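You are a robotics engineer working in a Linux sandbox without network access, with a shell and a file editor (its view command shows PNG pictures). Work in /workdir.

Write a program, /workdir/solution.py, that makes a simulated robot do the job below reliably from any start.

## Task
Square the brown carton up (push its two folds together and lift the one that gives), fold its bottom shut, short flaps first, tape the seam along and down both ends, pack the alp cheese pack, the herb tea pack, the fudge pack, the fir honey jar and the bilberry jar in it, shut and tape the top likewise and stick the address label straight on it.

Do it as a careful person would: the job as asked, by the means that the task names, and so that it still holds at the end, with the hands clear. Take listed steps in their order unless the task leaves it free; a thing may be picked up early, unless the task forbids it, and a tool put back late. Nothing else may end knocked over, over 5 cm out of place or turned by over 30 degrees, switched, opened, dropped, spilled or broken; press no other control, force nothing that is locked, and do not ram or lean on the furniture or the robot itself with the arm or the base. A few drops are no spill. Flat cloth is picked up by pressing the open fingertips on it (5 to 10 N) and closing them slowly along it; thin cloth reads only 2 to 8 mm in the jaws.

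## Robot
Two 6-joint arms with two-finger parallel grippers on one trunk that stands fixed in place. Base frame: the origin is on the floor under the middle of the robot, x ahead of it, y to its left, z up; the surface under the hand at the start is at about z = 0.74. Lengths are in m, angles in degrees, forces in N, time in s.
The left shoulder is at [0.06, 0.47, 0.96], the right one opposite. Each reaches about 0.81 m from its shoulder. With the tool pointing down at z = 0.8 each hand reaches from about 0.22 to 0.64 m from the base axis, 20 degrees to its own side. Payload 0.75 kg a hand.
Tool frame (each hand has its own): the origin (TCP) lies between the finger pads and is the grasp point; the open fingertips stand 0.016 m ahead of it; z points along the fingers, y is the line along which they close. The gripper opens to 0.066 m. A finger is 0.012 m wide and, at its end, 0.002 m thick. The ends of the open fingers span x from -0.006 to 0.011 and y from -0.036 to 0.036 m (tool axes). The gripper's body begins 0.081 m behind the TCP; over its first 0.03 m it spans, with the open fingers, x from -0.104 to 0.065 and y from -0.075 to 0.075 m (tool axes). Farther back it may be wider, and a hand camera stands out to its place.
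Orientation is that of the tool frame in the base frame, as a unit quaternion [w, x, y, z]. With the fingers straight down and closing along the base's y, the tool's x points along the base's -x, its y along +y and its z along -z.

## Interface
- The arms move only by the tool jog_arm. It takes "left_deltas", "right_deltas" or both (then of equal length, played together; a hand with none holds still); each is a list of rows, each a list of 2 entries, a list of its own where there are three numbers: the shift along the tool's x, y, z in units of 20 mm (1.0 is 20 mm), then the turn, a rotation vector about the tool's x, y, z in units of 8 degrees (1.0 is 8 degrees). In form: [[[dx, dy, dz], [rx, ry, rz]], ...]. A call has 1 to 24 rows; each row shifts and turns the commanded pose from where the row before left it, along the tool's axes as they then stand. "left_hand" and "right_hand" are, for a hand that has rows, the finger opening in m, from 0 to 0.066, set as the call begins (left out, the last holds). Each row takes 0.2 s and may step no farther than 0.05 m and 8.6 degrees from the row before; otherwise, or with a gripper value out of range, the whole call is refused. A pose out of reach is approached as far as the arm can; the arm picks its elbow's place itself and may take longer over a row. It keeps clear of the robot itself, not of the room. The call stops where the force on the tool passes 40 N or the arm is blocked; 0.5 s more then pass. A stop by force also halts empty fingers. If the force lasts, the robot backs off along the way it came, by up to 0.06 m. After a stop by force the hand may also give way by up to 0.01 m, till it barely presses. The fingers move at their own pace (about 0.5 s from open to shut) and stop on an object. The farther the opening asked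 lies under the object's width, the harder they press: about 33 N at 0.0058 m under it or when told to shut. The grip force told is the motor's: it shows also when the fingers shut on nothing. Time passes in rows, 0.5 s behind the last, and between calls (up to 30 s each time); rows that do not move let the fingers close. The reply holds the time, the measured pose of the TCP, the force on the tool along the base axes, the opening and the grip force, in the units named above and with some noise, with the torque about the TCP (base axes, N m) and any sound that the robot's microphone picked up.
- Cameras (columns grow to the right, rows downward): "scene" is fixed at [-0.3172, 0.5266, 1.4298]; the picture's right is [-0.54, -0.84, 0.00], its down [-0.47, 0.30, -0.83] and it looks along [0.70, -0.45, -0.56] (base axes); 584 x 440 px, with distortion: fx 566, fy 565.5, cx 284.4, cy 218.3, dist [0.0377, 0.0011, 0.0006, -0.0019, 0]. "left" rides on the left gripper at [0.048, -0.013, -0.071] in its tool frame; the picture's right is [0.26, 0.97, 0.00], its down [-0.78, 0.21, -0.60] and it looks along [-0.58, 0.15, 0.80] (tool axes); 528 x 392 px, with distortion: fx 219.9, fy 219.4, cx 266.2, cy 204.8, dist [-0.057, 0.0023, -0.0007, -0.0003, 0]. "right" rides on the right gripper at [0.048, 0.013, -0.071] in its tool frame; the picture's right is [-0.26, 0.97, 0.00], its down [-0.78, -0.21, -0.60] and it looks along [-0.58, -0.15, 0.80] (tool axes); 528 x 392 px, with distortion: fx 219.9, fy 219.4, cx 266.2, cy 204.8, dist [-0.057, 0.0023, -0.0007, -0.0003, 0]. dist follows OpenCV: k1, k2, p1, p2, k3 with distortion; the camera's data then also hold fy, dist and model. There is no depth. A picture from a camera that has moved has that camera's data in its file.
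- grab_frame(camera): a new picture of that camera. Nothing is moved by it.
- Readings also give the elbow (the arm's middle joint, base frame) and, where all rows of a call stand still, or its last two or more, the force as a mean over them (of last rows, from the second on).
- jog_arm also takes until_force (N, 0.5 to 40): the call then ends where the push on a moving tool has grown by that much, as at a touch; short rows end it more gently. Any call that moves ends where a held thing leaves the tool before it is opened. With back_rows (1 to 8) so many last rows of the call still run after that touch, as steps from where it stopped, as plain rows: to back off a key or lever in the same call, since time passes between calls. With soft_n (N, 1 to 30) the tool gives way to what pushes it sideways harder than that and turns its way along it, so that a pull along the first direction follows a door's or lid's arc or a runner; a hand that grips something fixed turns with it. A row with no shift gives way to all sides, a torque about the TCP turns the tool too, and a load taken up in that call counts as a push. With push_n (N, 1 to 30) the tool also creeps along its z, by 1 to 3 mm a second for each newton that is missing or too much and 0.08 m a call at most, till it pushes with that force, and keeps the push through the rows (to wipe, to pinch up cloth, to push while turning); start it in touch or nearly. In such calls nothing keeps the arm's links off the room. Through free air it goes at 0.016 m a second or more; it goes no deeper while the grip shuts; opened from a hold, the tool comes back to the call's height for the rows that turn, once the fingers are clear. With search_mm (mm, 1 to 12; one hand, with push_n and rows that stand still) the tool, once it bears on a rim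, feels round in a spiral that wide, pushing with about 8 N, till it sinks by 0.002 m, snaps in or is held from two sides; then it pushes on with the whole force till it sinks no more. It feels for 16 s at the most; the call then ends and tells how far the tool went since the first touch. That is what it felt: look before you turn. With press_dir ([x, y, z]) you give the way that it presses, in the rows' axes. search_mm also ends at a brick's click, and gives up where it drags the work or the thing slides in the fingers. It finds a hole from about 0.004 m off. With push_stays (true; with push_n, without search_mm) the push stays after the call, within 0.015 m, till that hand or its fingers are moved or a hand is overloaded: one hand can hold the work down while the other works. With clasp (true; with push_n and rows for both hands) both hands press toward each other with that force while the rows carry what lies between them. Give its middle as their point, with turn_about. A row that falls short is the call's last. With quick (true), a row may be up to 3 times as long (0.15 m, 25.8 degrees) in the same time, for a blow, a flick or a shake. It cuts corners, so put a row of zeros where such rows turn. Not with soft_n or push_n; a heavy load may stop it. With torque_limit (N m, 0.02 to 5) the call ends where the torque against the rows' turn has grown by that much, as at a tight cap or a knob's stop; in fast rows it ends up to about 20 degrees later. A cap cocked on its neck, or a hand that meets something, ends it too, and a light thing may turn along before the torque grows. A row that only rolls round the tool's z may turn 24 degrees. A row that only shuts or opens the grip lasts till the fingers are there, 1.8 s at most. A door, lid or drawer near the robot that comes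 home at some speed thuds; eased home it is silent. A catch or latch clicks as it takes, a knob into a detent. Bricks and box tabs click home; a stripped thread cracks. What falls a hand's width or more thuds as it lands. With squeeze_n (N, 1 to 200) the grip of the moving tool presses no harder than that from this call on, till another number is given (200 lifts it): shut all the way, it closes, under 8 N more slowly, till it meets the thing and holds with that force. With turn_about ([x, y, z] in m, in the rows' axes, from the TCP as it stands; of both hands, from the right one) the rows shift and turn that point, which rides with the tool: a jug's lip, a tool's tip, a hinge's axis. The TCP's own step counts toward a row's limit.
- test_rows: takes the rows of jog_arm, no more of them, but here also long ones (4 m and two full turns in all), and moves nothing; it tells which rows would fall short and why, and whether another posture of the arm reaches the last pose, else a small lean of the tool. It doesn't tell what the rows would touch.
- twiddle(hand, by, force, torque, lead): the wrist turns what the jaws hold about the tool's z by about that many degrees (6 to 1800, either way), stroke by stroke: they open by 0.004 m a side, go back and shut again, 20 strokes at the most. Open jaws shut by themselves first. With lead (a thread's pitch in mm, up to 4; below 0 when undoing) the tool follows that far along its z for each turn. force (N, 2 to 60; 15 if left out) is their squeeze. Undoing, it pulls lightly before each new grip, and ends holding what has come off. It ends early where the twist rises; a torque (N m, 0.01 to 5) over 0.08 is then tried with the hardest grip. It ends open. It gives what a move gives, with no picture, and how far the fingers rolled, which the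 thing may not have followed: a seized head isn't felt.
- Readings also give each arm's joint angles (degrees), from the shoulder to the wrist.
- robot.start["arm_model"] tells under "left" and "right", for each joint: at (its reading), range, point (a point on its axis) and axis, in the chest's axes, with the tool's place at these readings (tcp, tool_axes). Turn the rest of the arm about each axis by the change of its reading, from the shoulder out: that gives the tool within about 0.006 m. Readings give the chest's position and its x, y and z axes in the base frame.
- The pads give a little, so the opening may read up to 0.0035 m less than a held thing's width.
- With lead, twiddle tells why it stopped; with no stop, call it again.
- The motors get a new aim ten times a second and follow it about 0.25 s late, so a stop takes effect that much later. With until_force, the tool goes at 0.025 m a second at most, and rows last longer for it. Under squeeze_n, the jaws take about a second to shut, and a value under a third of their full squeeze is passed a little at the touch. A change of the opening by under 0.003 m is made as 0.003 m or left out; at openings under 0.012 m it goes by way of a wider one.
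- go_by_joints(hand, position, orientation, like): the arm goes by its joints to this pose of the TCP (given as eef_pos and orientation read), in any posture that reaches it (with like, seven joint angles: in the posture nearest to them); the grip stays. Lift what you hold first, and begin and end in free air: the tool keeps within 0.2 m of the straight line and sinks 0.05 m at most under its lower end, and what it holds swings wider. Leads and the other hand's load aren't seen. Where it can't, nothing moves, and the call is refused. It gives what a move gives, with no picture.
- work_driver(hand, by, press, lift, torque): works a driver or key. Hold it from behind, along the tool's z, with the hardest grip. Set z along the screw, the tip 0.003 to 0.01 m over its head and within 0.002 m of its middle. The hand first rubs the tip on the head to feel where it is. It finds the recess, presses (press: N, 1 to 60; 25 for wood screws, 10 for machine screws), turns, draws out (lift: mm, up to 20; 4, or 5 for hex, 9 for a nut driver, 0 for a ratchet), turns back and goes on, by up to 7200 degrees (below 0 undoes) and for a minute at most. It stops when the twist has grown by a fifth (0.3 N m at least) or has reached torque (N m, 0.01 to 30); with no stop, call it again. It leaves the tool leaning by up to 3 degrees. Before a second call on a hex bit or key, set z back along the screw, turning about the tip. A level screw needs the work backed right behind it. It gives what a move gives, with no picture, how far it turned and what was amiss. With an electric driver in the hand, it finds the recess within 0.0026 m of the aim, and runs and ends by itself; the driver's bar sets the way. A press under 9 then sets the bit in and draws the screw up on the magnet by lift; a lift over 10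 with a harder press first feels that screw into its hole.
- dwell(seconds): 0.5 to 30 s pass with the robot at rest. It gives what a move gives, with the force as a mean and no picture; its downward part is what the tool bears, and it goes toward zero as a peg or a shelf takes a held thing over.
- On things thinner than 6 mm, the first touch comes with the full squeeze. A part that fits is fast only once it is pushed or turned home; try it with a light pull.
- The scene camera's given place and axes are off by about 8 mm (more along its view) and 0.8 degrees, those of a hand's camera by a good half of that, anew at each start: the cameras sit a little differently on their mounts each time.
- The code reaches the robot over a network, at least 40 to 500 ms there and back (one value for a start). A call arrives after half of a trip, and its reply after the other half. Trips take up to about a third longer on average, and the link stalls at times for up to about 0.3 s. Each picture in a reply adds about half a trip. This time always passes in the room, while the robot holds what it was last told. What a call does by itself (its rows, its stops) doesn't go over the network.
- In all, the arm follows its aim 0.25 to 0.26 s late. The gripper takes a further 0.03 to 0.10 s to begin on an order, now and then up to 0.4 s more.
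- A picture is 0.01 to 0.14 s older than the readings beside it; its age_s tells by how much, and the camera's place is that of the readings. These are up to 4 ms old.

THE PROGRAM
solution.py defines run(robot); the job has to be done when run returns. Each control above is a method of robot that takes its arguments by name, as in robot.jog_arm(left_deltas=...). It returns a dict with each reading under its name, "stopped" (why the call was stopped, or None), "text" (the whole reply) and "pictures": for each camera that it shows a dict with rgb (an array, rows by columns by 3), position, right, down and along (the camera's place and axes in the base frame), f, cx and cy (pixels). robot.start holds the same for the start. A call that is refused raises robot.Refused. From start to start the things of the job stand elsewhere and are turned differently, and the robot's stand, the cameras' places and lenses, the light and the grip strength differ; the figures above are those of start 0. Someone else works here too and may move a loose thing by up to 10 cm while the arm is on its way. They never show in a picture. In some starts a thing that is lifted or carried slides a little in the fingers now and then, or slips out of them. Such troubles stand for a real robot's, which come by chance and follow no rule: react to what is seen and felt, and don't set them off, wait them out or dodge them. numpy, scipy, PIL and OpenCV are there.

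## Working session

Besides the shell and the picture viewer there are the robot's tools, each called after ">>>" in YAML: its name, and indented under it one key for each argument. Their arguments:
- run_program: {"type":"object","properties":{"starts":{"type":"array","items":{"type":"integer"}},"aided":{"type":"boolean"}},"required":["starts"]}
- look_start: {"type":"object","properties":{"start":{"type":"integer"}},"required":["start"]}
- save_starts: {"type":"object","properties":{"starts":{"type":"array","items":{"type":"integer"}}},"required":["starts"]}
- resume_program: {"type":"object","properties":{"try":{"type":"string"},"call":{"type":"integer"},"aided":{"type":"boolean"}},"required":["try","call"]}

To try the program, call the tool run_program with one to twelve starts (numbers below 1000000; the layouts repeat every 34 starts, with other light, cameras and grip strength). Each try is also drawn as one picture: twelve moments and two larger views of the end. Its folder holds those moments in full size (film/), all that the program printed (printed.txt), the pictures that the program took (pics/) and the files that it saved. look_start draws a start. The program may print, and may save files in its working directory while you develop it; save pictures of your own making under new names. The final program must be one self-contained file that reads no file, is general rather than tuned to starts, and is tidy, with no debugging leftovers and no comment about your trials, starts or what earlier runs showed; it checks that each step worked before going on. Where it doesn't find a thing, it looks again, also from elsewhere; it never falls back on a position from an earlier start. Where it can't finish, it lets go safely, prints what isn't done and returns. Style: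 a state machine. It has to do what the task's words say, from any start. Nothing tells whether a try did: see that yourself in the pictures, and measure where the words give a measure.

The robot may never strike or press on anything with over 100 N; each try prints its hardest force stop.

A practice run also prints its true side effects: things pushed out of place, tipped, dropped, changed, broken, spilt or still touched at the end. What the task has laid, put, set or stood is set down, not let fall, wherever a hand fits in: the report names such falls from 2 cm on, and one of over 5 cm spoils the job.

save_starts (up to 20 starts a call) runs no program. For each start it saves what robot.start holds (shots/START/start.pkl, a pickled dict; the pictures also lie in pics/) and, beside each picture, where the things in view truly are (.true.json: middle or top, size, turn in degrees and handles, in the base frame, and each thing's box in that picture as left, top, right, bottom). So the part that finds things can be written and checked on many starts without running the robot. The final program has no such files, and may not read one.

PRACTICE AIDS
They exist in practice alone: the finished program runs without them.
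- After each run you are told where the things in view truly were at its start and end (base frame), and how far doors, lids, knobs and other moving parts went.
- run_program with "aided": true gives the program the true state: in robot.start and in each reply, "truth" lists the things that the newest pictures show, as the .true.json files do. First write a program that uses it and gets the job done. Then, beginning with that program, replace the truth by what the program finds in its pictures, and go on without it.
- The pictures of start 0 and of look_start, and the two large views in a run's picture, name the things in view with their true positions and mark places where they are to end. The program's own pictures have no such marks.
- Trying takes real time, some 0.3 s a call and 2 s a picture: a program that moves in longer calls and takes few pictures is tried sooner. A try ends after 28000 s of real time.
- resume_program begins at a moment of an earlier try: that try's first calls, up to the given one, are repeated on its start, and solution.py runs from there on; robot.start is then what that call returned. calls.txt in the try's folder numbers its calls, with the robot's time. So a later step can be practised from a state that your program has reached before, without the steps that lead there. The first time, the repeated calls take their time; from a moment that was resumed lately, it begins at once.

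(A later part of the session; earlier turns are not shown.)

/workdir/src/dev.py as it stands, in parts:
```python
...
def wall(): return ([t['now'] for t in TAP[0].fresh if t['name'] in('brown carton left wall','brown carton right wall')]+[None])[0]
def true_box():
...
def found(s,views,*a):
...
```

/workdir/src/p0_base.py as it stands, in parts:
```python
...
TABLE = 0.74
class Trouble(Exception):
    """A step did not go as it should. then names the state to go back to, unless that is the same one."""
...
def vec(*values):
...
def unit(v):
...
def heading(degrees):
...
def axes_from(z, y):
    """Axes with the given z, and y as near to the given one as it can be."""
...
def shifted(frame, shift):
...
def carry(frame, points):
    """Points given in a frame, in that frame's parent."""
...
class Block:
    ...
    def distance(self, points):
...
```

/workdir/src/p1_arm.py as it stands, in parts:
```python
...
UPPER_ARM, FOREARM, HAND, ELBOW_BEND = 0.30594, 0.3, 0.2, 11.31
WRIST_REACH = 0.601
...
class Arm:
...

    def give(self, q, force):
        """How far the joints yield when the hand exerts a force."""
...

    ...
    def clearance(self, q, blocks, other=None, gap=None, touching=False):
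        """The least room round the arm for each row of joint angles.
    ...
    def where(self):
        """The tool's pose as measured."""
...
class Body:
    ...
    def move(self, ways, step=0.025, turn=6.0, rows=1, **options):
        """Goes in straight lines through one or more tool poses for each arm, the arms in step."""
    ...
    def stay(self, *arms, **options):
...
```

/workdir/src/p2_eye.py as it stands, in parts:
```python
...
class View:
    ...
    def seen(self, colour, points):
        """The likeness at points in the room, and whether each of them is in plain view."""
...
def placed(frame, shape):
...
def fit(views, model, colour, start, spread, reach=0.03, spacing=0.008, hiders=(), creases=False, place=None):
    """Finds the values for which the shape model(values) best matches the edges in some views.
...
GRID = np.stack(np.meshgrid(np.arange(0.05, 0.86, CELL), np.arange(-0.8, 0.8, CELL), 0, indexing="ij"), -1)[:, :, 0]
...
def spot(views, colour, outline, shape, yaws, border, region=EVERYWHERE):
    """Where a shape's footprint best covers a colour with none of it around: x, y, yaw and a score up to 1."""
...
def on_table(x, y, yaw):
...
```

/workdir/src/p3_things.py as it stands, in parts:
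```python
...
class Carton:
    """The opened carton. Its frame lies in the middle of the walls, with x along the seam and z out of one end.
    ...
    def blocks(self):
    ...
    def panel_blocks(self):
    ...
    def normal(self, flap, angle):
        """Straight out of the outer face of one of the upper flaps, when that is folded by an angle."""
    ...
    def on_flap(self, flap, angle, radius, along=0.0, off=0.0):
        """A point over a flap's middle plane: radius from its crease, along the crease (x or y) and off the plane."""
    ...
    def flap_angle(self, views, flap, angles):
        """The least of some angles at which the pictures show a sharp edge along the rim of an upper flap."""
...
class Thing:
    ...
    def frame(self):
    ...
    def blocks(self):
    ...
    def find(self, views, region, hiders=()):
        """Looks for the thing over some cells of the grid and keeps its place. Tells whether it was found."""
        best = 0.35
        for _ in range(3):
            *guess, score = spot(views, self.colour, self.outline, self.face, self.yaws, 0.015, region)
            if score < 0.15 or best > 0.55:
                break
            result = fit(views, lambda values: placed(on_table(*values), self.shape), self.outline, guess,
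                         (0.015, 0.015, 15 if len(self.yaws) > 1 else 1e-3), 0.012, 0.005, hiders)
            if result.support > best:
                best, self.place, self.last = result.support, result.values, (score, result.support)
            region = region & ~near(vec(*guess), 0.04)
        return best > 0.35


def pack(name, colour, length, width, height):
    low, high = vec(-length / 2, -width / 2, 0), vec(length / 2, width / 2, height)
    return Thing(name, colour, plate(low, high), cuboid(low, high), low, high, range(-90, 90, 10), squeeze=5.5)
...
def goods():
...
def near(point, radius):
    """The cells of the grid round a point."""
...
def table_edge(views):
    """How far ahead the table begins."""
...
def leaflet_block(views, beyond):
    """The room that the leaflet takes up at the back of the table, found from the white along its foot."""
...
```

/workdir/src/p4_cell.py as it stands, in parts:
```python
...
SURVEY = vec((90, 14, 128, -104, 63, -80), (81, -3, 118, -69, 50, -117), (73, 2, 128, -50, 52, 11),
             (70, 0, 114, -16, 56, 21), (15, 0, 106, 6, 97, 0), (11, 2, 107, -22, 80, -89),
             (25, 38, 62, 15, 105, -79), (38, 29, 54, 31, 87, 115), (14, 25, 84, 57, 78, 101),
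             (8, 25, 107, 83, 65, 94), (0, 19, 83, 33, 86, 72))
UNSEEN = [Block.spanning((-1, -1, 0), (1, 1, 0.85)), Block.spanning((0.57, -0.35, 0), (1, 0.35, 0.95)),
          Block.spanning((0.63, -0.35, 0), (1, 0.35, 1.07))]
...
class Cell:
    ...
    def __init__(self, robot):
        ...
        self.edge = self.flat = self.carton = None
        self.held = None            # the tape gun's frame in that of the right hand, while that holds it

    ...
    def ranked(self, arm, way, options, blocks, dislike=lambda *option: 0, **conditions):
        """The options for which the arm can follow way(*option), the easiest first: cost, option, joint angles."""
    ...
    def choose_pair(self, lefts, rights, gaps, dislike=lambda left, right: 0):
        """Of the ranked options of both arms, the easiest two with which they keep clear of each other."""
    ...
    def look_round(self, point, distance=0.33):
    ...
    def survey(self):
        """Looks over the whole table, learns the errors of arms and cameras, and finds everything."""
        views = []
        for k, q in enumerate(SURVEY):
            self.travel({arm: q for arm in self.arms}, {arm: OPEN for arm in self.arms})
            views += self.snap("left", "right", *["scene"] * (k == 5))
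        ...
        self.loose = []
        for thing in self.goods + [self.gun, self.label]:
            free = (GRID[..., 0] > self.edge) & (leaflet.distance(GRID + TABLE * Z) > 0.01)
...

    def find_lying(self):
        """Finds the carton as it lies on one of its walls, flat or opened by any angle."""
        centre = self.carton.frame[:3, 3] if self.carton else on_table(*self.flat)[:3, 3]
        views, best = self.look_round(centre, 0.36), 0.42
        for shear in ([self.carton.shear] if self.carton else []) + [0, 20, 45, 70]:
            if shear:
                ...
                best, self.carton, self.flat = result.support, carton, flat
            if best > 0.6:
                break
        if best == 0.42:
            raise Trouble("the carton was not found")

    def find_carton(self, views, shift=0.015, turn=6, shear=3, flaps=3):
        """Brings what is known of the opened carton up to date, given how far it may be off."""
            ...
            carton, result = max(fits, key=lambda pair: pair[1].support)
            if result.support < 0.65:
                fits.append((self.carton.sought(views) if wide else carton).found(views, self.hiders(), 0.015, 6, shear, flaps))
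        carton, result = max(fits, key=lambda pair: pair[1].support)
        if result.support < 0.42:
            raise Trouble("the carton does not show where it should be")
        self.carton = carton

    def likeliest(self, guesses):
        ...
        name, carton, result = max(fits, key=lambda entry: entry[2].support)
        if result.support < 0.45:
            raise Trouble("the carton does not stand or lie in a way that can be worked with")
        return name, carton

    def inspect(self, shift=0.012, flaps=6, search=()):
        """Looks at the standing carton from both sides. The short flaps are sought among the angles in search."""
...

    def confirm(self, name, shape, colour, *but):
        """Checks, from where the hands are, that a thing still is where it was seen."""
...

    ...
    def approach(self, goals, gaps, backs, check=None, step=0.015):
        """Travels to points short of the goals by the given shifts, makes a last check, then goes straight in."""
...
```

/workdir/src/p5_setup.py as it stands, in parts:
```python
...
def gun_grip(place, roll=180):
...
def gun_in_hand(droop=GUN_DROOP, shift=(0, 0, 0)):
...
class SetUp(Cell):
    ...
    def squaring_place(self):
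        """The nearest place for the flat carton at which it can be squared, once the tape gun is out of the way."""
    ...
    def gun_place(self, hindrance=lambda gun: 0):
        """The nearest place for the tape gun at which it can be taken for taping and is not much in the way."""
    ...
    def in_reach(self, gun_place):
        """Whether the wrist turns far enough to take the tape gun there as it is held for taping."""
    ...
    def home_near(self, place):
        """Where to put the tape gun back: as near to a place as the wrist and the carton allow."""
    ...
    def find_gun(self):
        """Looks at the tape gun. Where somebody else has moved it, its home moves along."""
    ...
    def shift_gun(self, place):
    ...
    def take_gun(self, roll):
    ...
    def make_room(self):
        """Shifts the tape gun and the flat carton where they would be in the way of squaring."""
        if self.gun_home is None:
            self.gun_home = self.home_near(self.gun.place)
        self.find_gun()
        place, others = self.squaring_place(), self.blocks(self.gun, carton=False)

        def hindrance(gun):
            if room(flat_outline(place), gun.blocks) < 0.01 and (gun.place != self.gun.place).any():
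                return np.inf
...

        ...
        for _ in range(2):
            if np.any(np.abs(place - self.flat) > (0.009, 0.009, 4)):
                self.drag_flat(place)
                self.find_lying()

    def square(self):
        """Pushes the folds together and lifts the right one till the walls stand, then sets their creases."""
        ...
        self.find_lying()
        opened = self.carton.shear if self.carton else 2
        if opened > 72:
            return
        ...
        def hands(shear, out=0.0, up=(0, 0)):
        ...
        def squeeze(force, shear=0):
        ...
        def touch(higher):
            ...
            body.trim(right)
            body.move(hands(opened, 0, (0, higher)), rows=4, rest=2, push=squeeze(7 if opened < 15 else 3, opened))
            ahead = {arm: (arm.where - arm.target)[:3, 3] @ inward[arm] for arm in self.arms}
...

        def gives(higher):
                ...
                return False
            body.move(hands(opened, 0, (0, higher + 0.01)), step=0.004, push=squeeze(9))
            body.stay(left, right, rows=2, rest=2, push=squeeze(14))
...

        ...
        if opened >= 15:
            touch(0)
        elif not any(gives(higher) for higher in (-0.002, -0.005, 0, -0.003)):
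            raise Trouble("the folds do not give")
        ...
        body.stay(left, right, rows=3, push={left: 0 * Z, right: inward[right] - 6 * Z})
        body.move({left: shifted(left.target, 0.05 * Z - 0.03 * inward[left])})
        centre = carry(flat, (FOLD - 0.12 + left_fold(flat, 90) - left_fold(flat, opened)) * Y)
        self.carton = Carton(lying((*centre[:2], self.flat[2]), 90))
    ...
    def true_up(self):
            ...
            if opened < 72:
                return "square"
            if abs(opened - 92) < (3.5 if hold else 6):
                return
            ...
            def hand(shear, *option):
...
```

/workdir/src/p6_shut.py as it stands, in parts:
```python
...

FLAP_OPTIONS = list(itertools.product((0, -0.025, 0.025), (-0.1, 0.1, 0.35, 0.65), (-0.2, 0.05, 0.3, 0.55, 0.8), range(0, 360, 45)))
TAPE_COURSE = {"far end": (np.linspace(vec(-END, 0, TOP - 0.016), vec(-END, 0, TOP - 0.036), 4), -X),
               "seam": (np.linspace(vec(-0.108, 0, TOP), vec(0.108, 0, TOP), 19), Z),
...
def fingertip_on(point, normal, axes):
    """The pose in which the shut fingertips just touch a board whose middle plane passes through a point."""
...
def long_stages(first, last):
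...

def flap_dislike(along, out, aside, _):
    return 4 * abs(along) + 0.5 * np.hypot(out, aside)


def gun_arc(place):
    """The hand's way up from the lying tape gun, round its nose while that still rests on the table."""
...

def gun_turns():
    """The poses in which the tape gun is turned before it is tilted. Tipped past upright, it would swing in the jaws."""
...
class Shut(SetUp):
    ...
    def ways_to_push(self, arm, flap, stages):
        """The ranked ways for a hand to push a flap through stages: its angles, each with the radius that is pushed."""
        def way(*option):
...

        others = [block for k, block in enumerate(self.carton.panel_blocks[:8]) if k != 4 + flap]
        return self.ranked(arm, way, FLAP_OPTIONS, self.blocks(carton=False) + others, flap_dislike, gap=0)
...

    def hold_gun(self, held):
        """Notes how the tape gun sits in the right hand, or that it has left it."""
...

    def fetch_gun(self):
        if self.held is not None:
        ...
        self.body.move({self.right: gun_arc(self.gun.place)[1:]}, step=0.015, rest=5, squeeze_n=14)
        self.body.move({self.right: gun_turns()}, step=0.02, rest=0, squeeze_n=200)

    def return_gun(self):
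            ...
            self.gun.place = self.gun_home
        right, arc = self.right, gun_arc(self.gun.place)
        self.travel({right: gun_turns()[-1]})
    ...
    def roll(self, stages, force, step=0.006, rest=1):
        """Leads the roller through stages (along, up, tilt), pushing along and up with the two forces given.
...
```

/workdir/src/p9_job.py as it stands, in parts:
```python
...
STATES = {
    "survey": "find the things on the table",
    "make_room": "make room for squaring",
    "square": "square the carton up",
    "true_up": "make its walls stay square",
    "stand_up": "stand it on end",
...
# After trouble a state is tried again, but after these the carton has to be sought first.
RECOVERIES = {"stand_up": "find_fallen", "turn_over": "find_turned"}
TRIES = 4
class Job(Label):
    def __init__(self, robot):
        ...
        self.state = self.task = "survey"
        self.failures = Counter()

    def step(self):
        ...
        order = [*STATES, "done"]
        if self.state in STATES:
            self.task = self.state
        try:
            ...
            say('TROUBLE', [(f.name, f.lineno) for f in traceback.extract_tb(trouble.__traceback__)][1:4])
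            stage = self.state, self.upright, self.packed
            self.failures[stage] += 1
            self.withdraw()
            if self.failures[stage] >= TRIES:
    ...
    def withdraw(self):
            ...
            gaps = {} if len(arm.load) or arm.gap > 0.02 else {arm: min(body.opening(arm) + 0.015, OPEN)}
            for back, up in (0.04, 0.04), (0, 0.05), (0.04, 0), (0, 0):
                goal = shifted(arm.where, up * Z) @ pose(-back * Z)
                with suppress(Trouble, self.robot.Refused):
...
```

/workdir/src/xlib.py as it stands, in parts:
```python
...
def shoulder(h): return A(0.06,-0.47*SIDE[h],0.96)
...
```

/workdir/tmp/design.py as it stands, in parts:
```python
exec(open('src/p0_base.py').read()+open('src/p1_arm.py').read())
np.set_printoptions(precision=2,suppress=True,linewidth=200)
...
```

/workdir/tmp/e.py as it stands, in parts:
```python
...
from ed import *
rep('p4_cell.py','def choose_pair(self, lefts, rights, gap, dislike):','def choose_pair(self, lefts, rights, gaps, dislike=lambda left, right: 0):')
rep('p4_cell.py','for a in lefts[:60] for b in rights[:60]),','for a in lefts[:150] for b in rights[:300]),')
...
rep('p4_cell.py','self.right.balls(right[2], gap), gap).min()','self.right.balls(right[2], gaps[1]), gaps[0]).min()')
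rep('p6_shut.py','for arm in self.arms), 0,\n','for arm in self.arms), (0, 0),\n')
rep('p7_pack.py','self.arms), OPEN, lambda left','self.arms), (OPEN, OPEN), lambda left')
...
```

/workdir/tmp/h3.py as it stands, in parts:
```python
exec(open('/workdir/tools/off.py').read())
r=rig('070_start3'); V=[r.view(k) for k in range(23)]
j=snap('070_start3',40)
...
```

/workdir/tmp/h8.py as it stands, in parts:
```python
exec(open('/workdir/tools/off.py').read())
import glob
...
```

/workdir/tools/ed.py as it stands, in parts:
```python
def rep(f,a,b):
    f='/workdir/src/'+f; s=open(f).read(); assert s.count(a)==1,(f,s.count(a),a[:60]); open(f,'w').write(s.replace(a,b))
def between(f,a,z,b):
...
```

```bash
cd /workdir; cp -r src tmp/src_ctx12; cat > tmp/e1.py <<'EOF'
exec(open('/workdir/tools/ed.py').read())
# ---- thresholds
rep('p4_cell.py','''            if result.support < 0.65:
                fits.append''','''            if result.support < 0.75:
                fits.append''')
rep('p4_cell.py','''        if result.support < 0.42:
            raise Trouble("the carton does not show''','''        if result.support < 0.52:
            raise Trouble("the carton does not show''')
rep('p4_cell.py','''        if result.support < 0.45:
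            raise Trouble("the carton does not stand''','''        if result.support < 0.55:
            raise Trouble("the carton does not stand''')
rep('p4_cell.py','''        views, best = self.look_round(centre, 0.36), 0.42
''','''        views, best = self.look_round(centre, 0.36), 0.5
''')
rep('p4_cell.py','''            if best > 0.6:
                break
        if best == 0.42:''','''            if best > 0.75:
                break
        if best == 0.5:''')
rep('p4_cell.py','''        self.held = None            # the tape''','''        self.attempt = 0            # how often the step in hand has failed
        self.held = None            # the tape''')
# ---- A
between('p5_setup.py','''        if self.gun_home is None:
            self.gun_home = self.home_near(self.gun.place)
        self.find_gun()
''','''        place, others = self.squaring_place()''','''        if self.gun_home is None:
            self.gun_home = self.home_near(self.gun.place)
        self.find_gun()
        self.find_lying()
        if self.carton:
            return
''')
rep('p5_setup.py','''            if np.any(np.abs(place - self.flat) > (0.009, 0.009, 4)):''','''            if not self.carton and np.any(np.abs(place - self.flat) > (0.009, 0.009, 4)):''')
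rep('p5_setup.py','''        self.find_lying()
        opened = self.carton.shear if self.carton else 2
''','''        opened = self.carton.shear if self.carton else 2
''')
between('p5_setup.py','''            body.move(hands(opened, 0, (0, higher)), rows=4, rest=2''','''            body.move(hands(opened, 0, (0, higher + 0.01))''','''            body.move(hands(opened, 0, (0, higher)), rows=3, push=squeeze(1, opened))
            body.stay(left, right, rows=3, rest=2, push=squeeze(7 if opened < 15 else 3, opened))
            ahead = {arm: (arm.where - arm.target)[:3, 3] @ inward[arm] for arm in self.arms}
            say('ahead', *ahead.values(), right.tip)
            if opened < 15 and sum(ahead.values()) > 0.01:
                raise Trouble("a finger missed its fold")
            for arm in self.arms:
                errors[arm] += np.clip(ahead[arm], -0.008, 0.008) * inward[arm]

        def gives(higher):
            touch(higher)
''')
rep('p5_setup.py','''            touch(0)
        elif not any(gives(higher) for higher in (-0.002, -0.005, 0, -0.003)):''','''            touch(-0.006)
        elif not any(gives(higher) for higher in np.roll((-0.002, -0.005, 0, -0.003), -self.attempt)[:2]):''')
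rep('p5_setup.py','''        body.move({left: shifted(left.target, 0.05 * Z - 0.03 * inward[left])})
''','''        body.move({left: [shifted(left.target, up * Z - out * inward[left])
                          for out, up in ((0.018, -0.008), (0.022, -0.004), (0.03, 0.05))]}, step=0.01)
''')
rep('p5_setup.py','''                return "square"
''','''                raise Trouble("the walls have sunk back", then="make_room")
''')
rep('p9_job.py','''RECOVERIES = {"stand_up"''','''RECOVERIES = {"square": "make_room", "stand_up"''')
# ---- B
between('p3_things.py','''        best = 0.35
        for _ in range(3):''','''        return best > 0.35''','''        best = 0.35
        for outline in dict.fromkeys((self.outline, self.colour)):
            cells = region
            for _ in range(3):
                *guess, score = spot(views, self.colour, outline, self.face, self.yaws, 0.015, cells)
                if score < 0.15:
                    break
                result = fit(views, lambda values: placed(on_table(*values), self.shape), self.outline, guess,
                             (0.015, 0.015, 15 if len(self.yaws) > 1 else 1e-3), 0.012, 0.005, hiders)
                if result.support > best:
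                    best, self.place, self.last = result.support, result.values, (score, result.support)
                if best > 0.55:
                    return True
                cells = cells & ~near(vec(*guess), 0.04)
''')
rep('p4_cell.py','for thing in self.goods + [self.gun, self.label]:','for thing in self.goods[::-1] + [self.gun, self.label]:')
# ---- E
rep('p1_arm.py','''    def give(self, q, force):''','''    def drawn_in(self, frame):
        """A tool pose, shifted toward the shoulder as far as is needed to bring it well within reach."""
        span = frame[:3, 3] - HAND * frame[:3, 2] - self.shoulder
        return shifted(frame, -unit(span) * max(np.linalg.norm(span) + 0.012 - WRIST_REACH, 0))

    def give(self, q, force):''')
between('p6_shut.py','def gun_arc(place):','def gun_turns','')
between('p6_shut.py','''    def fetch_gun(self):''','''        self.body.move({self.right: gun_turns()}''','''    def gun_arc(self):
        """The hand's way up from the lying tape gun, round its nose while that still rests on the table."""
        arc = [shifted(gun_grip(self.gun.place), ahead * heading(self.gun.place[2]) + up * Z)
               for ahead, up in ((0, 0), (0.003, 0.03), (0.02, 0.09), (0.05, 0.15), (0.05, 0.25))]
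        return arc[:2] + [self.right.drawn_in(hand) for hand in arc[2:]]

    def fetch_gun(self):
        """Lifts the tape gun in a light grip, so that it swings nose down, and then grips it hard."""
        if self.held is None:
            self.find_gun()
            if not self.in_reach(self.gun.place):
                self.shift_gun(self.gun_place())
            self.take_gun(180)
            self.loose.remove(self.gun)
            self.hold_gun(gun_in_hand())
            self.body.move({self.right: self.gun_arc()[1:-1]}, step=0.015, rest=0, squeeze_n=14)
        self.body.move({self.right: self.gun_arc()[-1]}, step=0.015, rest=5)
''')
rep('p6_shut.py','self.right, gun_arc(self.gun.place)','self.right, self.gun_arc()')
# ---- G
between('p9_job.py','''            for back, up in (0.04, 0.04)''','''                goal = shifted''','''            close = arm.clearance(arm.read + arm.offsets, self.blocks())[0] < 0.05
            for back, up in vec((0.04, 0.04), (0, 0.05), (0.04, 0), (0, 0)) * close:
''')
between('p9_job.py','''        if self.state in STATES:
            self.task''','''        try:''','''        stage = self.state, self.upright, self.packed
        self.task, self.attempt = self.state if self.state in STATES else self.task, self.failures[stage]
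''')
rep('p9_job.py','''            stage = self.state, self.upright, self.packed
            self.failures''','''            self.failures''')
EOF
python3 tmp/e1.py; cat > tmp/b1.py <<'EOF'
exec(open('/workdir/tools/off.py').read())
for st in map(int,sys.argv[1:]):
    r=survey(st); c=fake(st,Job); c.flat=r.flat; views=r.V; c.edge=table_edge(views); leaflet=leaflet_block(views,c.flat[0]+0.1); c.loose=[]; c.fixed=UNSEEN; out=[]
    for thing in c.goods[::-1]+[c.gun,c.label]:
        true=thing.place
        free=(GRID[...,0]>c.edge)&(leaflet.distance(GRID+TABLE*Z)>0.01)
        for block in c.blocks()[len(c.fixed):]: free&=block.distance(GRID+(TABLE+0.005)*Z)>0.012
        side=np.sign(GRID[...,1]-c.flat[1])==(-1 if thing is c.gun or thing is c.label else 1)
        ok=thing.find(views,free&side) or thing.find(views,free); c.loose.append(thing)
        e=-1 if true is None else np.linalg.norm(carry(r.fix,(*true[:2],TABLE))[:2]-thing.place[:2])*1000
        out.append(f'{thing.last[1]:.2f}'+(f'({e:.0f})' if e>8 else '') if ok else 'NONE')
    print(st,*out,flush=True)
EOF
(python3 tmp/b1.py $(seq 0 16) > tmp/b1a.txt 2>&1 &  python3 tmp/b1.py $(seq 17 33) > tmp/b1b.txt 2>&1; wait); paste tmp/b1a.txt tmp/b1b.txt
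```

```text
0 0.66 0.94 0.83 0.59 0.79 0.72 0.76	Traceback (most recent call last):
Traceback (most recent call last):	  File "/workdir/tmp/b1.py", line 3, in <module>
  File "/workdir/tmp/b1.py", line 3, in <module>	    r=survey(st); c=fake(st,Job); c.flat=r.flat; views=r.V; c.edge=table_edge(views); leaflet=leaflet_block(views,c.flat[0]+0.1); c.loose=[]; c.fixed=UNSEEN; out=[]
    r=survey(st); c=fake(st,Job); c.flat=r.flat; views=r.V; c.edge=table_edge(views); leaflet=leaflet_block(views,c.flat[0]+0.1); c.loose=[]; c.fixed=UNSEEN; out=[]	  File "<string>", line 34, in survey
  File "<string>", line 34, in survey	KeyError: 17
KeyError: 1	
```

```bash
cd /workdir; ls -d runs/044_*| tr '\n' ' '; python3 -c "
import pickle;print(sorted(pickle.load(open('tmp/cal.pkl','rb'))))"; L=$(python3 -c "
import pickle;print(*sorted(pickle.load(open('tmp/cal.pkl','rb'))))"); set -- $L; n=$#; (python3 tmp/b1.py ${@:1:$((n/2))} > tmp/b1a.txt 2>&1 &  python3 tmp/b1.py ${@:$((n/2+1))} > tmp/b1b.txt 2>&1; wait); paste tmp/b1a.txt tmp/b1b.txt
cat > tmp/b2.py <<'EOF'
exec(open('/workdir/tools/off.py').read())
r=rig('070_start3'); c=fake(3,Job); views=[r.view(k) for k in range(23)]; c.flat=snap('070_start3',36).flat
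c.edge=table_edge(views); leaflet=leaflet_block(views,c.flat[0]+0.1); c.loose=[]; c.fixed=UNSEEN
for thing in c.goods[::-1]+[c.gun,c.label]:
    true=thing.place
    free=(GRID[...,0]>c.edge)&(leaflet.distance(GRID+TABLE*Z)>0.01)
    for block in c.blocks()[len(c.fixed):]: free&=block.distance(GRID+(TABLE+0.005)*Z)>0.012
    side=np.sign(GRID[...,1]-c.flat[1])==(-1 if thing is c.gun or thing is c.label else 1)
    ok=thing.find(views,free&side) or thing.find(views,free); c.loose.append(thing); print(thing.name,ok,thing.place,true,thing.last)
EOF
python3 tmp/b2.py
```

```text
runs/044_start0 runs/044_start13 runs/044_start19 runs/044_start20 runs/044_start21 runs/044_start26 runs/044_start4 runs/044_start8 [0, 4, 8, 13, 19, 20, 21, 26]
0 0.66 0.94 0.83 0.59 0.79 0.72 0.76	19 0.81 0.55 0.77 0.62 0.73 0.79 0.79
4 0.88 0.68 0.75 0.60 0.53 0.81(10) 0.83	20 0.82 0.59 0.60 0.62 0.64 0.60 0.89
8 0.88 0.52 0.81 0.82 0.78 0.71(8) 0.80	21 0.47 0.69 0.89 0.70 0.84 0.65(10) 0.74
13 0.80 0.74 0.85 0.42 0.89 0.76(11) 0.83	26 0.77 0.94 0.82 0.67 0.60 0.74(11) 0.62Traceback (most recent call last):
  File "/workdir/tmp/b2.py", line 2, in <module>
    r=rig('070_start3'); c=fake(3,Job); views=[r.view(k) for k in range(23)]; c.flat=snap('070_start3',36).flat
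                                                                                     ~~~~^^^^^^^^^^^^^^^^^
  File "<string>", line 74, in snap
FileNotFoundError: [Errno 2] No such file or directory: '/workdir/runs/070_start3/snap_36.pkl'
```

```bash
cd /workdir; ls runs/070_start3/*.pkl | tr '\n' ' '; N=$(ls runs/070_start3/snap_*.pkl | sed 's/.*snap_//;s/.pkl//' | sort -n | sed -n 2p); sed -i "s/'070_start3',36/'070_start3',$N/" tmp/b2.py; python3 tmp/b2.py; head -12 runs/070_start3/printed.txt | cut -c1-200
```

```text
runs/070_start3/extra.pkl runs/070_start3/log.pkl runs/070_start3/shots.pkl runs/070_start3/snap_0.pkl runs/070_start3/snap_122.pkl runs/070_start3/snap_163.pkl runs/070_start3/snap_164.pkl runs/070_start3/snap_40.pkl runs/070_start3/snap_81.pkl bilberry jar True [ 0.529  0.279 -0.   ] [0.526 0.28  0.   ] (np.float64(0.5491173267364502), np.float64(0.910880262438491))
fir honey jar True [0.597 0.251 0.   ] [ 0.596  0.253 78.   ] (np.float64(0.7015005350112915), np.float64(0.8962605548854041))
fudge pack True [ 0.656  0.15  -2.661] [  0.648   0.151 177.   ] (np.float64(0.5227051377296448), np.float64(0.8571428571428571))
herb tea pack True [  0.394   0.361 -80.784] [ 0.388  0.36  97.   ] (np.float64(0.49173033237457275), np.float64(0.6818181818181818))
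alp cheese pack True [ 0.338  0.167 -6.092] [  0.333   0.167 174.   ] (np.float64(0.41577616333961487), np.float64(0.7793394237526353))
tape gun True [ 0.638 -0.435  4.73 ] [ 0.648 -0.44   0.   ] (np.float64(0.6619669198989868), np.float64(0.6611764705882353))
address label True [ 0.446 -0.551 -0.131] [ 0.443 -0.55   0.   ] (np.float64(0.8958731293678284), np.float64(0.7417721518987341))
[0 0s] survey
[36 49s] thing fir honey jar False False ([0.596, 0.253, 0.764], 78.0)
[36 49s] thing fir honey jar False False ([0.596, 0.253, 0.764], 78.0)
While trying to find the things on the table: the fir honey jar was not found.
[36 49s] TROUBLE [('survey', 1209)]
[40 67s] survey
[77 121s] thing fir honey jar False False ([0.596, 0.253, 0.764], 78.0)
[77 121s] thing fir honey jar False False ([0.596, 0.253, 0.764], 78.0)
While trying to find the things on the table: the fir honey jar was not found.
[77 121s] TROUBLE [('survey', 1209)]
[81 139s] survey
[118 193s] thing fir honey jar False False ([0.596, 0.253, 0.764], 78.0)
```

```bash
cd /workdir; cat > tmp/b3.py <<'EOF'
exec(open('/workdir/tools/off.py').read())
import re
# flap_angle over wide ranges at moments with known truth
for run in sys.argv[1:]:
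    r=rig(run); seen=set()
    for f in r.fits:
        if f['n'] in seen or f['k']!=3 or f['frame'][2,2]<0.9: continue
        V=r.upto(f['n'],3); T={}
        for v in V: T.update(v.truth)
        end='top' if f['frame'][2,3]<0.83 else 'bottom'
        true={k[13]:round(t['now']) for k,t in T.items() if k.endswith(end+' flap')}
        key=tuple(sorted(true.items()))
        seen.add(f['n'])
        if key in seen: continue
        seen.add(key)
        c=Carton(f['frame'],f['shear'],f['upper'].copy(),f['lower'])
        print(run,f['n'],true,c.upper.round(),'short',[int(c.flap_angle(V,k,np.arange(-64,95,2))) for k in (0,2)],[int(c.flap_angle(V,k,np.arange(50,95,2))) for k in (0,2)],'long',[int(c.flap_angle(V,k,np.arange(-63,76,3))) for k in (1,3)],flush=True)
EOF
ls runs/06[0-9]_start4/extra.pkl | tr '\n' ' '; (python3 tmp/b3.py 070_start14 070_start8 070_start19 > tmp/b1a.txt 2>&1 & python3 tmp/b3.py 06{2,3,4,5,6,7}_start4 > tmp/b1b.txt 2>&1; wait); cat tmp/b1a.txt tmp/b1b.txt | cut -c1-170
```

```text
runs/060_start4/extra.pkl runs/061_start4/extra.pkl runs/062_start4/extra.pkl runs/063_start4/extra.pkl runs/064_start4/extra.pkl runs/065_start4/extra.pkl runs/066_start4/extra.pkl runs/067_start4/extra.pkl runs/068_start4/extra.pkl runs/069_start4/extra.pkl 070_start14 110 {'f': 0, 'l': 0, 'b': 0, 'r': 0} [2. 1. 2. 1.] short [0, 0] [88, 80] long [0, 0]
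070_start14 128 {'f': 0, 'b': 0, 'l': 82, 'r': 79} [83.  1. 82.  1.] short [78, 78] [78, 78] long [3, -3]
070_start14 145 {'b': -2, 'f': 0, 'r': 84, 'l': 87} [89.  2. 88. -0.] short [84, 82] [84, 82] long [0, 0]
070_start14 169 {'f': 0, 'b': -1, 'l': 87, 'r': 84} [87.  0. 87.  2.] short [82, 84] [82, 84] long [0, 0]
070_start14 183 {'b': -1, 'f': 9, 'r': 84, 'l': 88} [90. 10. 86. -0.] short [86, 80] [86, 80] long [9, 0]
070_start14 205 {'f': 9, 'b': -1, 'r': 86, 'l': 88} [90. 10. 89. -0.] short [86, 84] [86, 84] long [9, -3]
070_start14 229 {'f': 30, 'b': 3, 'r': 86, 'l': 88} [90. 53. 90. 58.] short [48, 74] [50, 74] long [-6, 33]
070_start14 245 {'b': 50, 'l': 88, 'f': 30, 'r': 89} [90. 33. 89. 53.] short [-30, 36] [50, 50] long [45, 9]
070_start14 336 {'b': 53, 'r': 89, 'f': 23, 'l': 88} [90. 90. 90. 90.] short [-10, 14] [56, 60] long [-6, 3]
070_start8 125 {'f': 0, 'l': 0, 'b': -1, 'r': 0} [ 1.  1.  1. -1.] short [0, 0] [78, 76] long [0, 0]
070_start8 145 {'b': -1, 'f': 0, 'l': 82, 'r': 76} [85. -0. 79. -0.] short [78, 76] [78, 76] long [0, 0]
070_start8 158 {'b': -1, 'f': 0, 'r': 93, 'l': 93} [92. -0. 95.  0.] short [88, 92] [88, 92] long [0, 0]
070_start8 181 {'b': 50, 'f': 50, 'l': 88, 'r': 88} [90. 51. 90. 51.] short [84, 90] [84, 90] long [51, 42]
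070_start8 282 {'b': 90, 'l': 90, 'f': 90, 'r': 90} [90. 88. 90. 89.] short [92, 42] [92, 52] long [24, -39]
070_start19 118 {'f': 0, 'b': 0, 'l': 0, 'r': 0} [3. 1. 1. 3.] short [0, -4] [86, 76] long [0, -3]
070_start19 137 {'b': 0, 'f': 0, 'r': 72, 'l': 85} [89.  1. 88.  1.] short [84, 72] [84, 72] long [-3, 0]
070_start19 151 {'f': -1, 'b': 0, 'r': 84, 'l': 89} [92. -0. 88.  0.] short [84, 84] [84, 84] long [-3, 0]
070_start19 174 {'b': 50, 'f': 50, 'l': 89, 'r': 88} [90. 51. 90. 51.] short [92, 92] [92, 92] long [51, 51]
070_start19 203 {'f': 50, 'b': 49, 'l': 89, 'r': 89} [90. 51. 90. 51.] short [92, 90] [92, 90] long [51, 48]
062_start4 185 {'b': 53, 'r': 88, 'f': 53, 'l': 89} [90. 54. 90. 56.] short [-2, 92] [86, 92] long [54, 51]
065_start4 256 {'l': 90, 'f': 90, 'b': 90, 'r': 90} [90. 90. 90. 90.] short [-46, -64] [54, 50] long [-60, -12]
065_start4 276 {'l': 0, 'r': 0, 'b': 1, 'f': 1} [2. 3. 1. 2.] short [-4, 0] [84, 82] long [0, 0]
065_start4 295 {'b': -1, 'l': 0, 'f': 1, 'r': 0} [ 1. -0.  0.  2.] short [0, -2] [82, 80] long [-3, 0]
065_start4 323 {'r': -43, 'l': -44, 'b': -46, 'f': -45} [-43. -48. -43. -45.] short [-50, -48] [78, 82] long [-51, -48]
066_start4 477 {'f': -45, 'r': -43, 'b': -46, 'l': -44} [-43. -48. -43. -46.] short [-46, -48] [84, 82] long [-51, -48]
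066_start4 492 {'r': 66, 'b': -46, 'f': -45, 'l': 69} [ 72. -48.  70. -44.] short [68, 64] [68, 64] long [-51, -57]
066_start4 508 {'b': -46, 'f': -45, 'l': 74, 'r': 73} [ 78. -48.  75. -44.] short [74, 72] [74, 72] long [-51, -57]
067_start4 512 {'b': -46, 'f': -45, 'l': 74, 'r': 73} [ 77. -47.  75. -43.] short [74, 72] [74, 72] long [-51, -57]
067_start4 537 {'b': 47, 'f': -45, 'l': 87, 'r': 88} [ 89.  49.  89. -43.] short [86, 86] [86, 86] long [48, -51]
067_start4 556 {'b': 51, 'f': 50, 'l': 88, 'r': 88} [90. 52. 90. 51.] short [86, 94] [86, 94] long [51, 51]
067_start4 637 {'f': 90, 'r': 90, 'b': 90, 'l': 90} [88. 89. 89. 90.] short [54, 92] [54, 92] long [-45, 54]
```

```bash
cd /workdir; cat > tmp/b4.py <<'EOF'
exec(open('/workdir/tools/off.py').read())
for run in sys.argv[1:]:
    r=rig(run); seen=set()
    for f in r.fits:
        if f['n'] in seen or f['k']!=3 or f['frame'][2,2]<0.9: continue
        V=r.upto(f['n'],3); T={}
        for v in V: T.update(v.truth)
        end='top' if f['frame'][2,3]<0.83 else 'bottom'
        true={k[13]:round(t['now']) for k,t in T.items() if k.endswith(end+' flap')}
        key=tuple(sorted(true.items()))
        seen.add(f['n'])
        if key in seen or true['l']<80: continue
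        seen.add(key); t0=time.process_time()
        c=Carton(f['frame'],f['shear'],f['upper'].copy(),f['lower']); c.upper[1::2]=54; H=f['args'][0]
        c,res=c.found(V,H,0.02,8,4,(1,8,1,8)); out=[round(res.support,2)]
        for flap in 1,3:
            fits=[replace(c,upper=np.where(np.arange(4)==flap,a,c.upper)).found(V,H,0.008,3,2,(1,8,1,8)) for a in (-45,-20,5,30,55,85)]
            c=max(fits,key=lambda p:p[1].support)[0]; out.append(' '.join(f'{p[0].upper[flap]:.0f}:{p[1].support*100:.0f}' for p in fits))
        print(run[4:],f['n'],true['b'],true['f'],c.upper[1::2].round(),out,round(time.process_time()-t0),flush=True)
EOF
(python3 tmp/b4.py 070_start14 070_start8 > tmp/b1a.txt 2>&1 & python3 tmp/b4.py 070_start19 06{2,5,7}_start4 > tmp/b1b.txt 2>&1; wait); cat tmp/b1a.txt tmp/b1b.txt | sed 's/np.float64//' | cut -c1-170
```

```text
start14 128 0 0 [90.  2.] [(0.69), '-44:60 -15:66 1:76 29:71 60:71 89:77', '-45:69 -19:72 2:86 24:74 56:78 93:85'] 2
start14 145 -2 0 [92. 92.] [(0.78), '-43:56 -16:62 2:77 30:75 58:77 88:78', '-43:64 -15:66 -0:82 29:70 55:79 92:83'] 2
start14 169 -1 0 [89. 93.] [(0.74), '-44:61 -18:61 0:80 33:77 57:75 90:82', '-43:73 -21:76 2:88 31:77 59:82 93:89'] 1
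start14 183 -1 9 [10. 88.] [(0.78), '-44:54 -18:54 10:82 28:76 57:78 89:77', '-43:67 -16:70 -0:83 30:78 53:82 88:84'] 2
start14 205 -1 9 [10. 89.] [(0.73), '-44:59 -16:57 9:74 28:66 59:72 83:73', '-39:60 -15:60 -0:79 30:66 55:75 89:79'] 2
start14 229 3 30 [84. 54.] [(0.3), '-45:24 -12:28 4:31 31:31 51:32 84:32', '-43:23 -21:23 4:20 36:27 54:31 84:30'] 1
start14 245 50 30 [85. 86.] [(0.38), '-46:31 -22:38 7:38 33:37 56:39 84:41', '-45:29 -19:33 12:36 32:34 55:40 86:42'] 2
start14 336 53 23 [80. 55.] [(0.42), '-52:42 -18:36 9:43 29:46 59:46 85:47', '-45:34 -24:36 3:47 26:50 55:56 82:56'] 1
start8 145 -1 0 [-0.  0.] [(0.71), '-47:61 -15:65 1:80 26:72 62:71 89:79', '-43:65 -15:72 0:87 24:81 61:81 93:87'] 2
start8 158 -1 0 [92. 88.] [(0.83), '-46:60 -18:66 1:83 28:77 56:83 91:87', '-43:72 -17:74 0:91 29:81 56:87 88:91'] 2
start8 181 50 50 [51. 51.] [(0.9), '-44:64 -19:67 8:66 36:79 51:92 93:82', '-43:64 -16:68 4:74 33:79 51:92 83:86'] 2
start8 282 90 90 [88. 88.] [(0.82), '-43:69 -21:63 3:65 32:67 56:81 88:86', '-42:70 -17:76 -1:75 31:76 64:84 88:90'] 2
start19 137 0 0 [1. 1.] [(0.75), '-45:60 -18:65 2:82 30:69 55:76 86:79', '-42:62 -18:68 1:85 27:79 58:81 86:84'] 2
start19 151 0 -1 [88.  1.] [(0.78), '-43:61 -19:67 0:81 34:76 54:78 88:82', '-44:57 -20:62 1:85 26:76 56:83 84:85'] 2
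start19 174 50 50 [51. 51.] [(0.76), '-42:60 -20:61 5:62 30:75 51:76 88:71', '-46:58 -19:59 7:65 38:71 51:76 81:73'] 2
start19 203 49 50 [51. 51.] [(0.86), '-45:55 -23:61 8:63 32:79 51:86 86:71', '-41:63 -20:70 9:73 30:74 51:86 78:80'] 2
start4 185 53 53 [91. 55.] [(0.87), '-45:72 -19:73 6:69 32:73 54:76 90:81', '-43:53 -22:52 5:56 27:61 55:83 87:78'] 2
start4 256 90 90 [87. 85.] [(0.14), '-40:15 -21:15 -1:14 28:12 54:15 86:17', '-45:16 -20:14 5:13 29:15 55:17 85:18'] 2
start4 537 47 -45 [ 49. -43.] [(0.83), '-44:59 -18:62 3:66 40:78 49:82 88:72', '-43:95 -17:87 -7:81 33:75 54:82 90:86'] 1
start4 556 51 50 [52. 51.] [(0.95), '-43:78 -19:84 7:84 34:86 52:95 88:89', '-47:76 -19:75 2:73 29:73 51:95 85:90'] 1
start4 637 90 90 [90. 89.] [(0.81), '-44:82 -19:79 1:78 28:77 60:83 89:84', '-45:69 -21:69 3:70 27:66 56:86 89:88'] 1
```

```bash
cd /workdir; grep -h -E '\] (far end|seam|near end)' runs/06[0-9]_start4/printed.txt runs/070_start8/printed.txt | head -12; cat tmp/t12.py; cat > tmp/e2.py <<'EOF'
exec(open('/workdir/tools/ed.py').read())
# ---- survey from elsewhere
rep('p4_cell.py','''        for k, q in enumerate(SURVEY):
''','''        for k, q in enumerate(SURVEY + (0, 1, -1, 2)[self.attempt] * vec(4, 0, 0, 0, 0, 20)):
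''')
# ---- D
between('p4_cell.py','''    def inspect(self''','''    def confirm(self''','''    def inspect(self, shift=0.012, flaps=6):
        """Looks at the standing carton from both sides."""
        views = self.look_round(self.carton.frame[:3, 3] + 0.04 * Z)
        self.find_carton(views, shift, 400 * shift, 4, flaps)
        return views

    def measure_flaps(self, *flaps):
        """Looks at the standing carton and seeks some of its flaps, which may have come to rest at any angle."""
        views = self.inspect(0.02, (5, 8, 5, 8))
        for flap in flaps:
            self.carton.upper[flap] = self.carton.flap_angle(views, flap, np.arange(-64, 75 if flap % 2 else 95, 2))
        say('flaps', self.carton.upper)
        self.find_carton(views, 0.005, 2, 2, (0, 8, 0, 8))

''')
rep('p6_shut.py','''(-0.2, 0.05, 0.3, 0.55, 0.8), range(0, 360, 45)))
''','''(-0.25, 0, 0.25, 0.5, 0.8), range(0, 360, 45)))
SHORT_DOWN = 81             # from this angle on a short flap lets the long ones pass over it
SHORT_LOW = 62              # from this one on it can be held down for them
LONG_DOWN = 45              # from this angle on the open hand comes down on both long flaps
''')
rep('p6_shut.py','''def flap_dislike(along, out, aside, _):
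    return 4 * abs(along) + 0.5 * np.hypot(out, aside)
''','''def push_side(stages):
    """1 where a flap is pushed from outside, -1 where it is pushed from inside."""
    return 1 if stages[-1][0] >= stages[0][0] else -1


def flap_dislike(along, out, aside, roll):
    return 4 * abs(along) + 0.5 * np.hypot(out, aside) + 0.3 * (roll % 90 > 0)
''')
between('p6_shut.py','''        others = [block for k, block''','''    def hold_gun''','''        others = [block for k, block in enumerate(self.carton.panel_blocks[:8]) if k % 4 != flap]
        return self.ranked(arm, way, FLAP_OPTIONS, self.blocks(carton=False) + others, flap_dislike, gap=0)

    def push_flaps(self, pushes, force, hold, chosen=None):
        """Pushes two facing flaps at once, so that the pushes cancel, and holds them while their creases set.

        pushes holds the flap and its stages for each hand.
        """
        body = self.body

        def away(arm, stage):
            flap, stages = pushes[arm]
            return push_side(stages) * self.carton.normal(flap, stages[stage][0])

        chosen = chosen or self.choose_pair(*(self.ways_to_push(arm, *pushes[arm]) for arm in self.arms), (0, 0),
                                            lambda left, right: 25 * abs(left[0] - right[0]))
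        ways = {arm: self.finger_way(arm, *pushes[arm], *option) for arm, option in chosen.items()}
        self.approach({arm: shifted(way[0], 0.015 * away(arm, 0)) for arm, way in ways.items()},
                      dict.fromkeys(ways, 0), dict.fromkeys(ways, 0.04 * Z), self.confirm_carton)
        body.move({arm: way[:-2] for arm, way in ways.items()}, step=0.01, rest=0)
        body.move({arm: way[-2:] for arm, way in ways.items()}, step=0.01, rest=hold,
                  push={arm: -force * away(arm, -1) for arm in ways})
        say('held', true_box(), [((a.where - a.target)[:3, 3] * 1000).round() for a in self.arms])
        body.move({arm: way[-2:3:-1] for arm, way in ways.items()}, step=0.015, rest=0, push=dict.fromkeys(ways, 0 * Z))
        body.move({arm: shifted(arm.target, 0.05 * Z + 0.01 * away(arm, 4)) for arm in ways})

    def finger_way(self, arm, flap, stages, along, out, aside, roll):
        """The shut hand behind a flap at each stage, leaning outward and toward its own shoulder."""
        carton, side = self.carton, push_side(stages)
        outward, crease = carton.outward(flap), carton.outward(flap + 1)
        crease = crease * np.sign(crease @ (arm.shoulder - carton.frame[:3, 3]))

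        def axes(angle):
            lean = out * np.interp(angle, (90, 140), (1, 0.6)) * outward + aside * np.interp(angle, (20, 95), (1, flap % 2)) * crease
            return axes_from(-Z - lean, carton.outward(roll / 90))

        return [fingertip_on(carton.on_flap(flap, angle, radius, along), side * carton.normal(flap, angle), axes(angle))
                for angle, radius in stages]

    def fold_short_flaps(self):
        """Folds them in far past level, since they spring back by two fifths. The goods limit that at the top."""
        self.inspect(0.025)
        for deepest in (137, 141) if self.upright else (155, 158):
            angles = self.carton.upper[::2]
            if min(angles) >= (SHORT_LOW if self.upright else SHORT_DOWN):
                return
            stages = [(angle, np.interp(angle, (-20, 10, 90, 115), (0.075, 0.06, 0.06, 0.042)))
                      for angle in np.linspace(min(angles) - 6, deepest, 10)]
            self.push_flaps({self.left: (0, stages), self.right: (2, stages)}, 2, 22)
            self.carton.upper[::2], self.carton.shear = 0.56 * deepest, 90
            self.measure_flaps(0, 2)
        if min(self.carton.upper[::2]) < SHORT_LOW:
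            raise Trouble("the short flaps don't stay down")

    def fold_long_flaps(self):
        """Folds both at once. Where one is ahead, the empty carton would give way, so that hand only backs its wall."""
        for last in False, False, False, True:
            angles = self.carton.upper[1::2]
            if min(angles) >= LONG_DOWN:
                return
            if last:
                raise Trouble("the long flaps don't stay down", then="tuck")
            pushes = {arm: (flap, long_stages(min(angles), 91)) for arm, flap in ((self.left, 3), (self.right, 1))}
            ahead = [arm for arm, (flap, _) in pushes.items() if self.carton.upper[flap] > min(angles) + 12 and not self.upright]
            for arm, (flap, _) in pushes.items():
                if arm in ahead:
                    pushes[arm] = flap, [(0, -0.012)] * 10
                else:
                    self.carton.upper[flap] = 54
            self.push_flaps(pushes, 2 if ahead else 7, 12)
            self.carton.upper[::2] = 89
            self.measure_flaps(1, 3)

''')
EOF
python3 tmp/e2.py
```

```text
[282 430s] far end [0 0 0 0]
[400 601s] far end [0 0 0 0]
[496 748s] far end [0 0 0 0]
[607 914s] far end [0 0 0 0]
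import sys; sys.path.insert(0,'tools')
from off import *
import off
for st in range(34):
    c=fake(st,Job); g0=c.gun.place.copy()
    c.gun_home=next((place for place in (c.gun.moved(vec(0,0,-turn)) for turn in range(0,25,2)) if c.in_reach(place)),c.gun.place)
    pl=c.squaring_place(); c.gun.place=c.gun_place(pl); c.flat=None
    out=f"{st:2d} gun {g0} mv {((c.gun.place-g0)*(100,100,1)).round()} "
    for up in 0,1:
        c.upright=up; f=c.work_place(); bl=c.blocks(carton=False)+(replace(c.gun,place=c.gun_home).blocks if up else [])
        out+=f"| {(f[:2,3]*100).round()} {azimuth(f[:3,0]):.0f} c{c.taping_costs([f])[0]:.1f} r{room(footprint(f),bl)*100:.0f} "
    p=c.turning_place(); out+=f"| turn {(p*100).round()} r{(min(b.distance(vec(*p,TABLE+.005)) for b in c.blocks(carton=False))-np.hypot(END,SIDE))*100:.0f} e{c.edge*100:.0f}"
    say(out)
```

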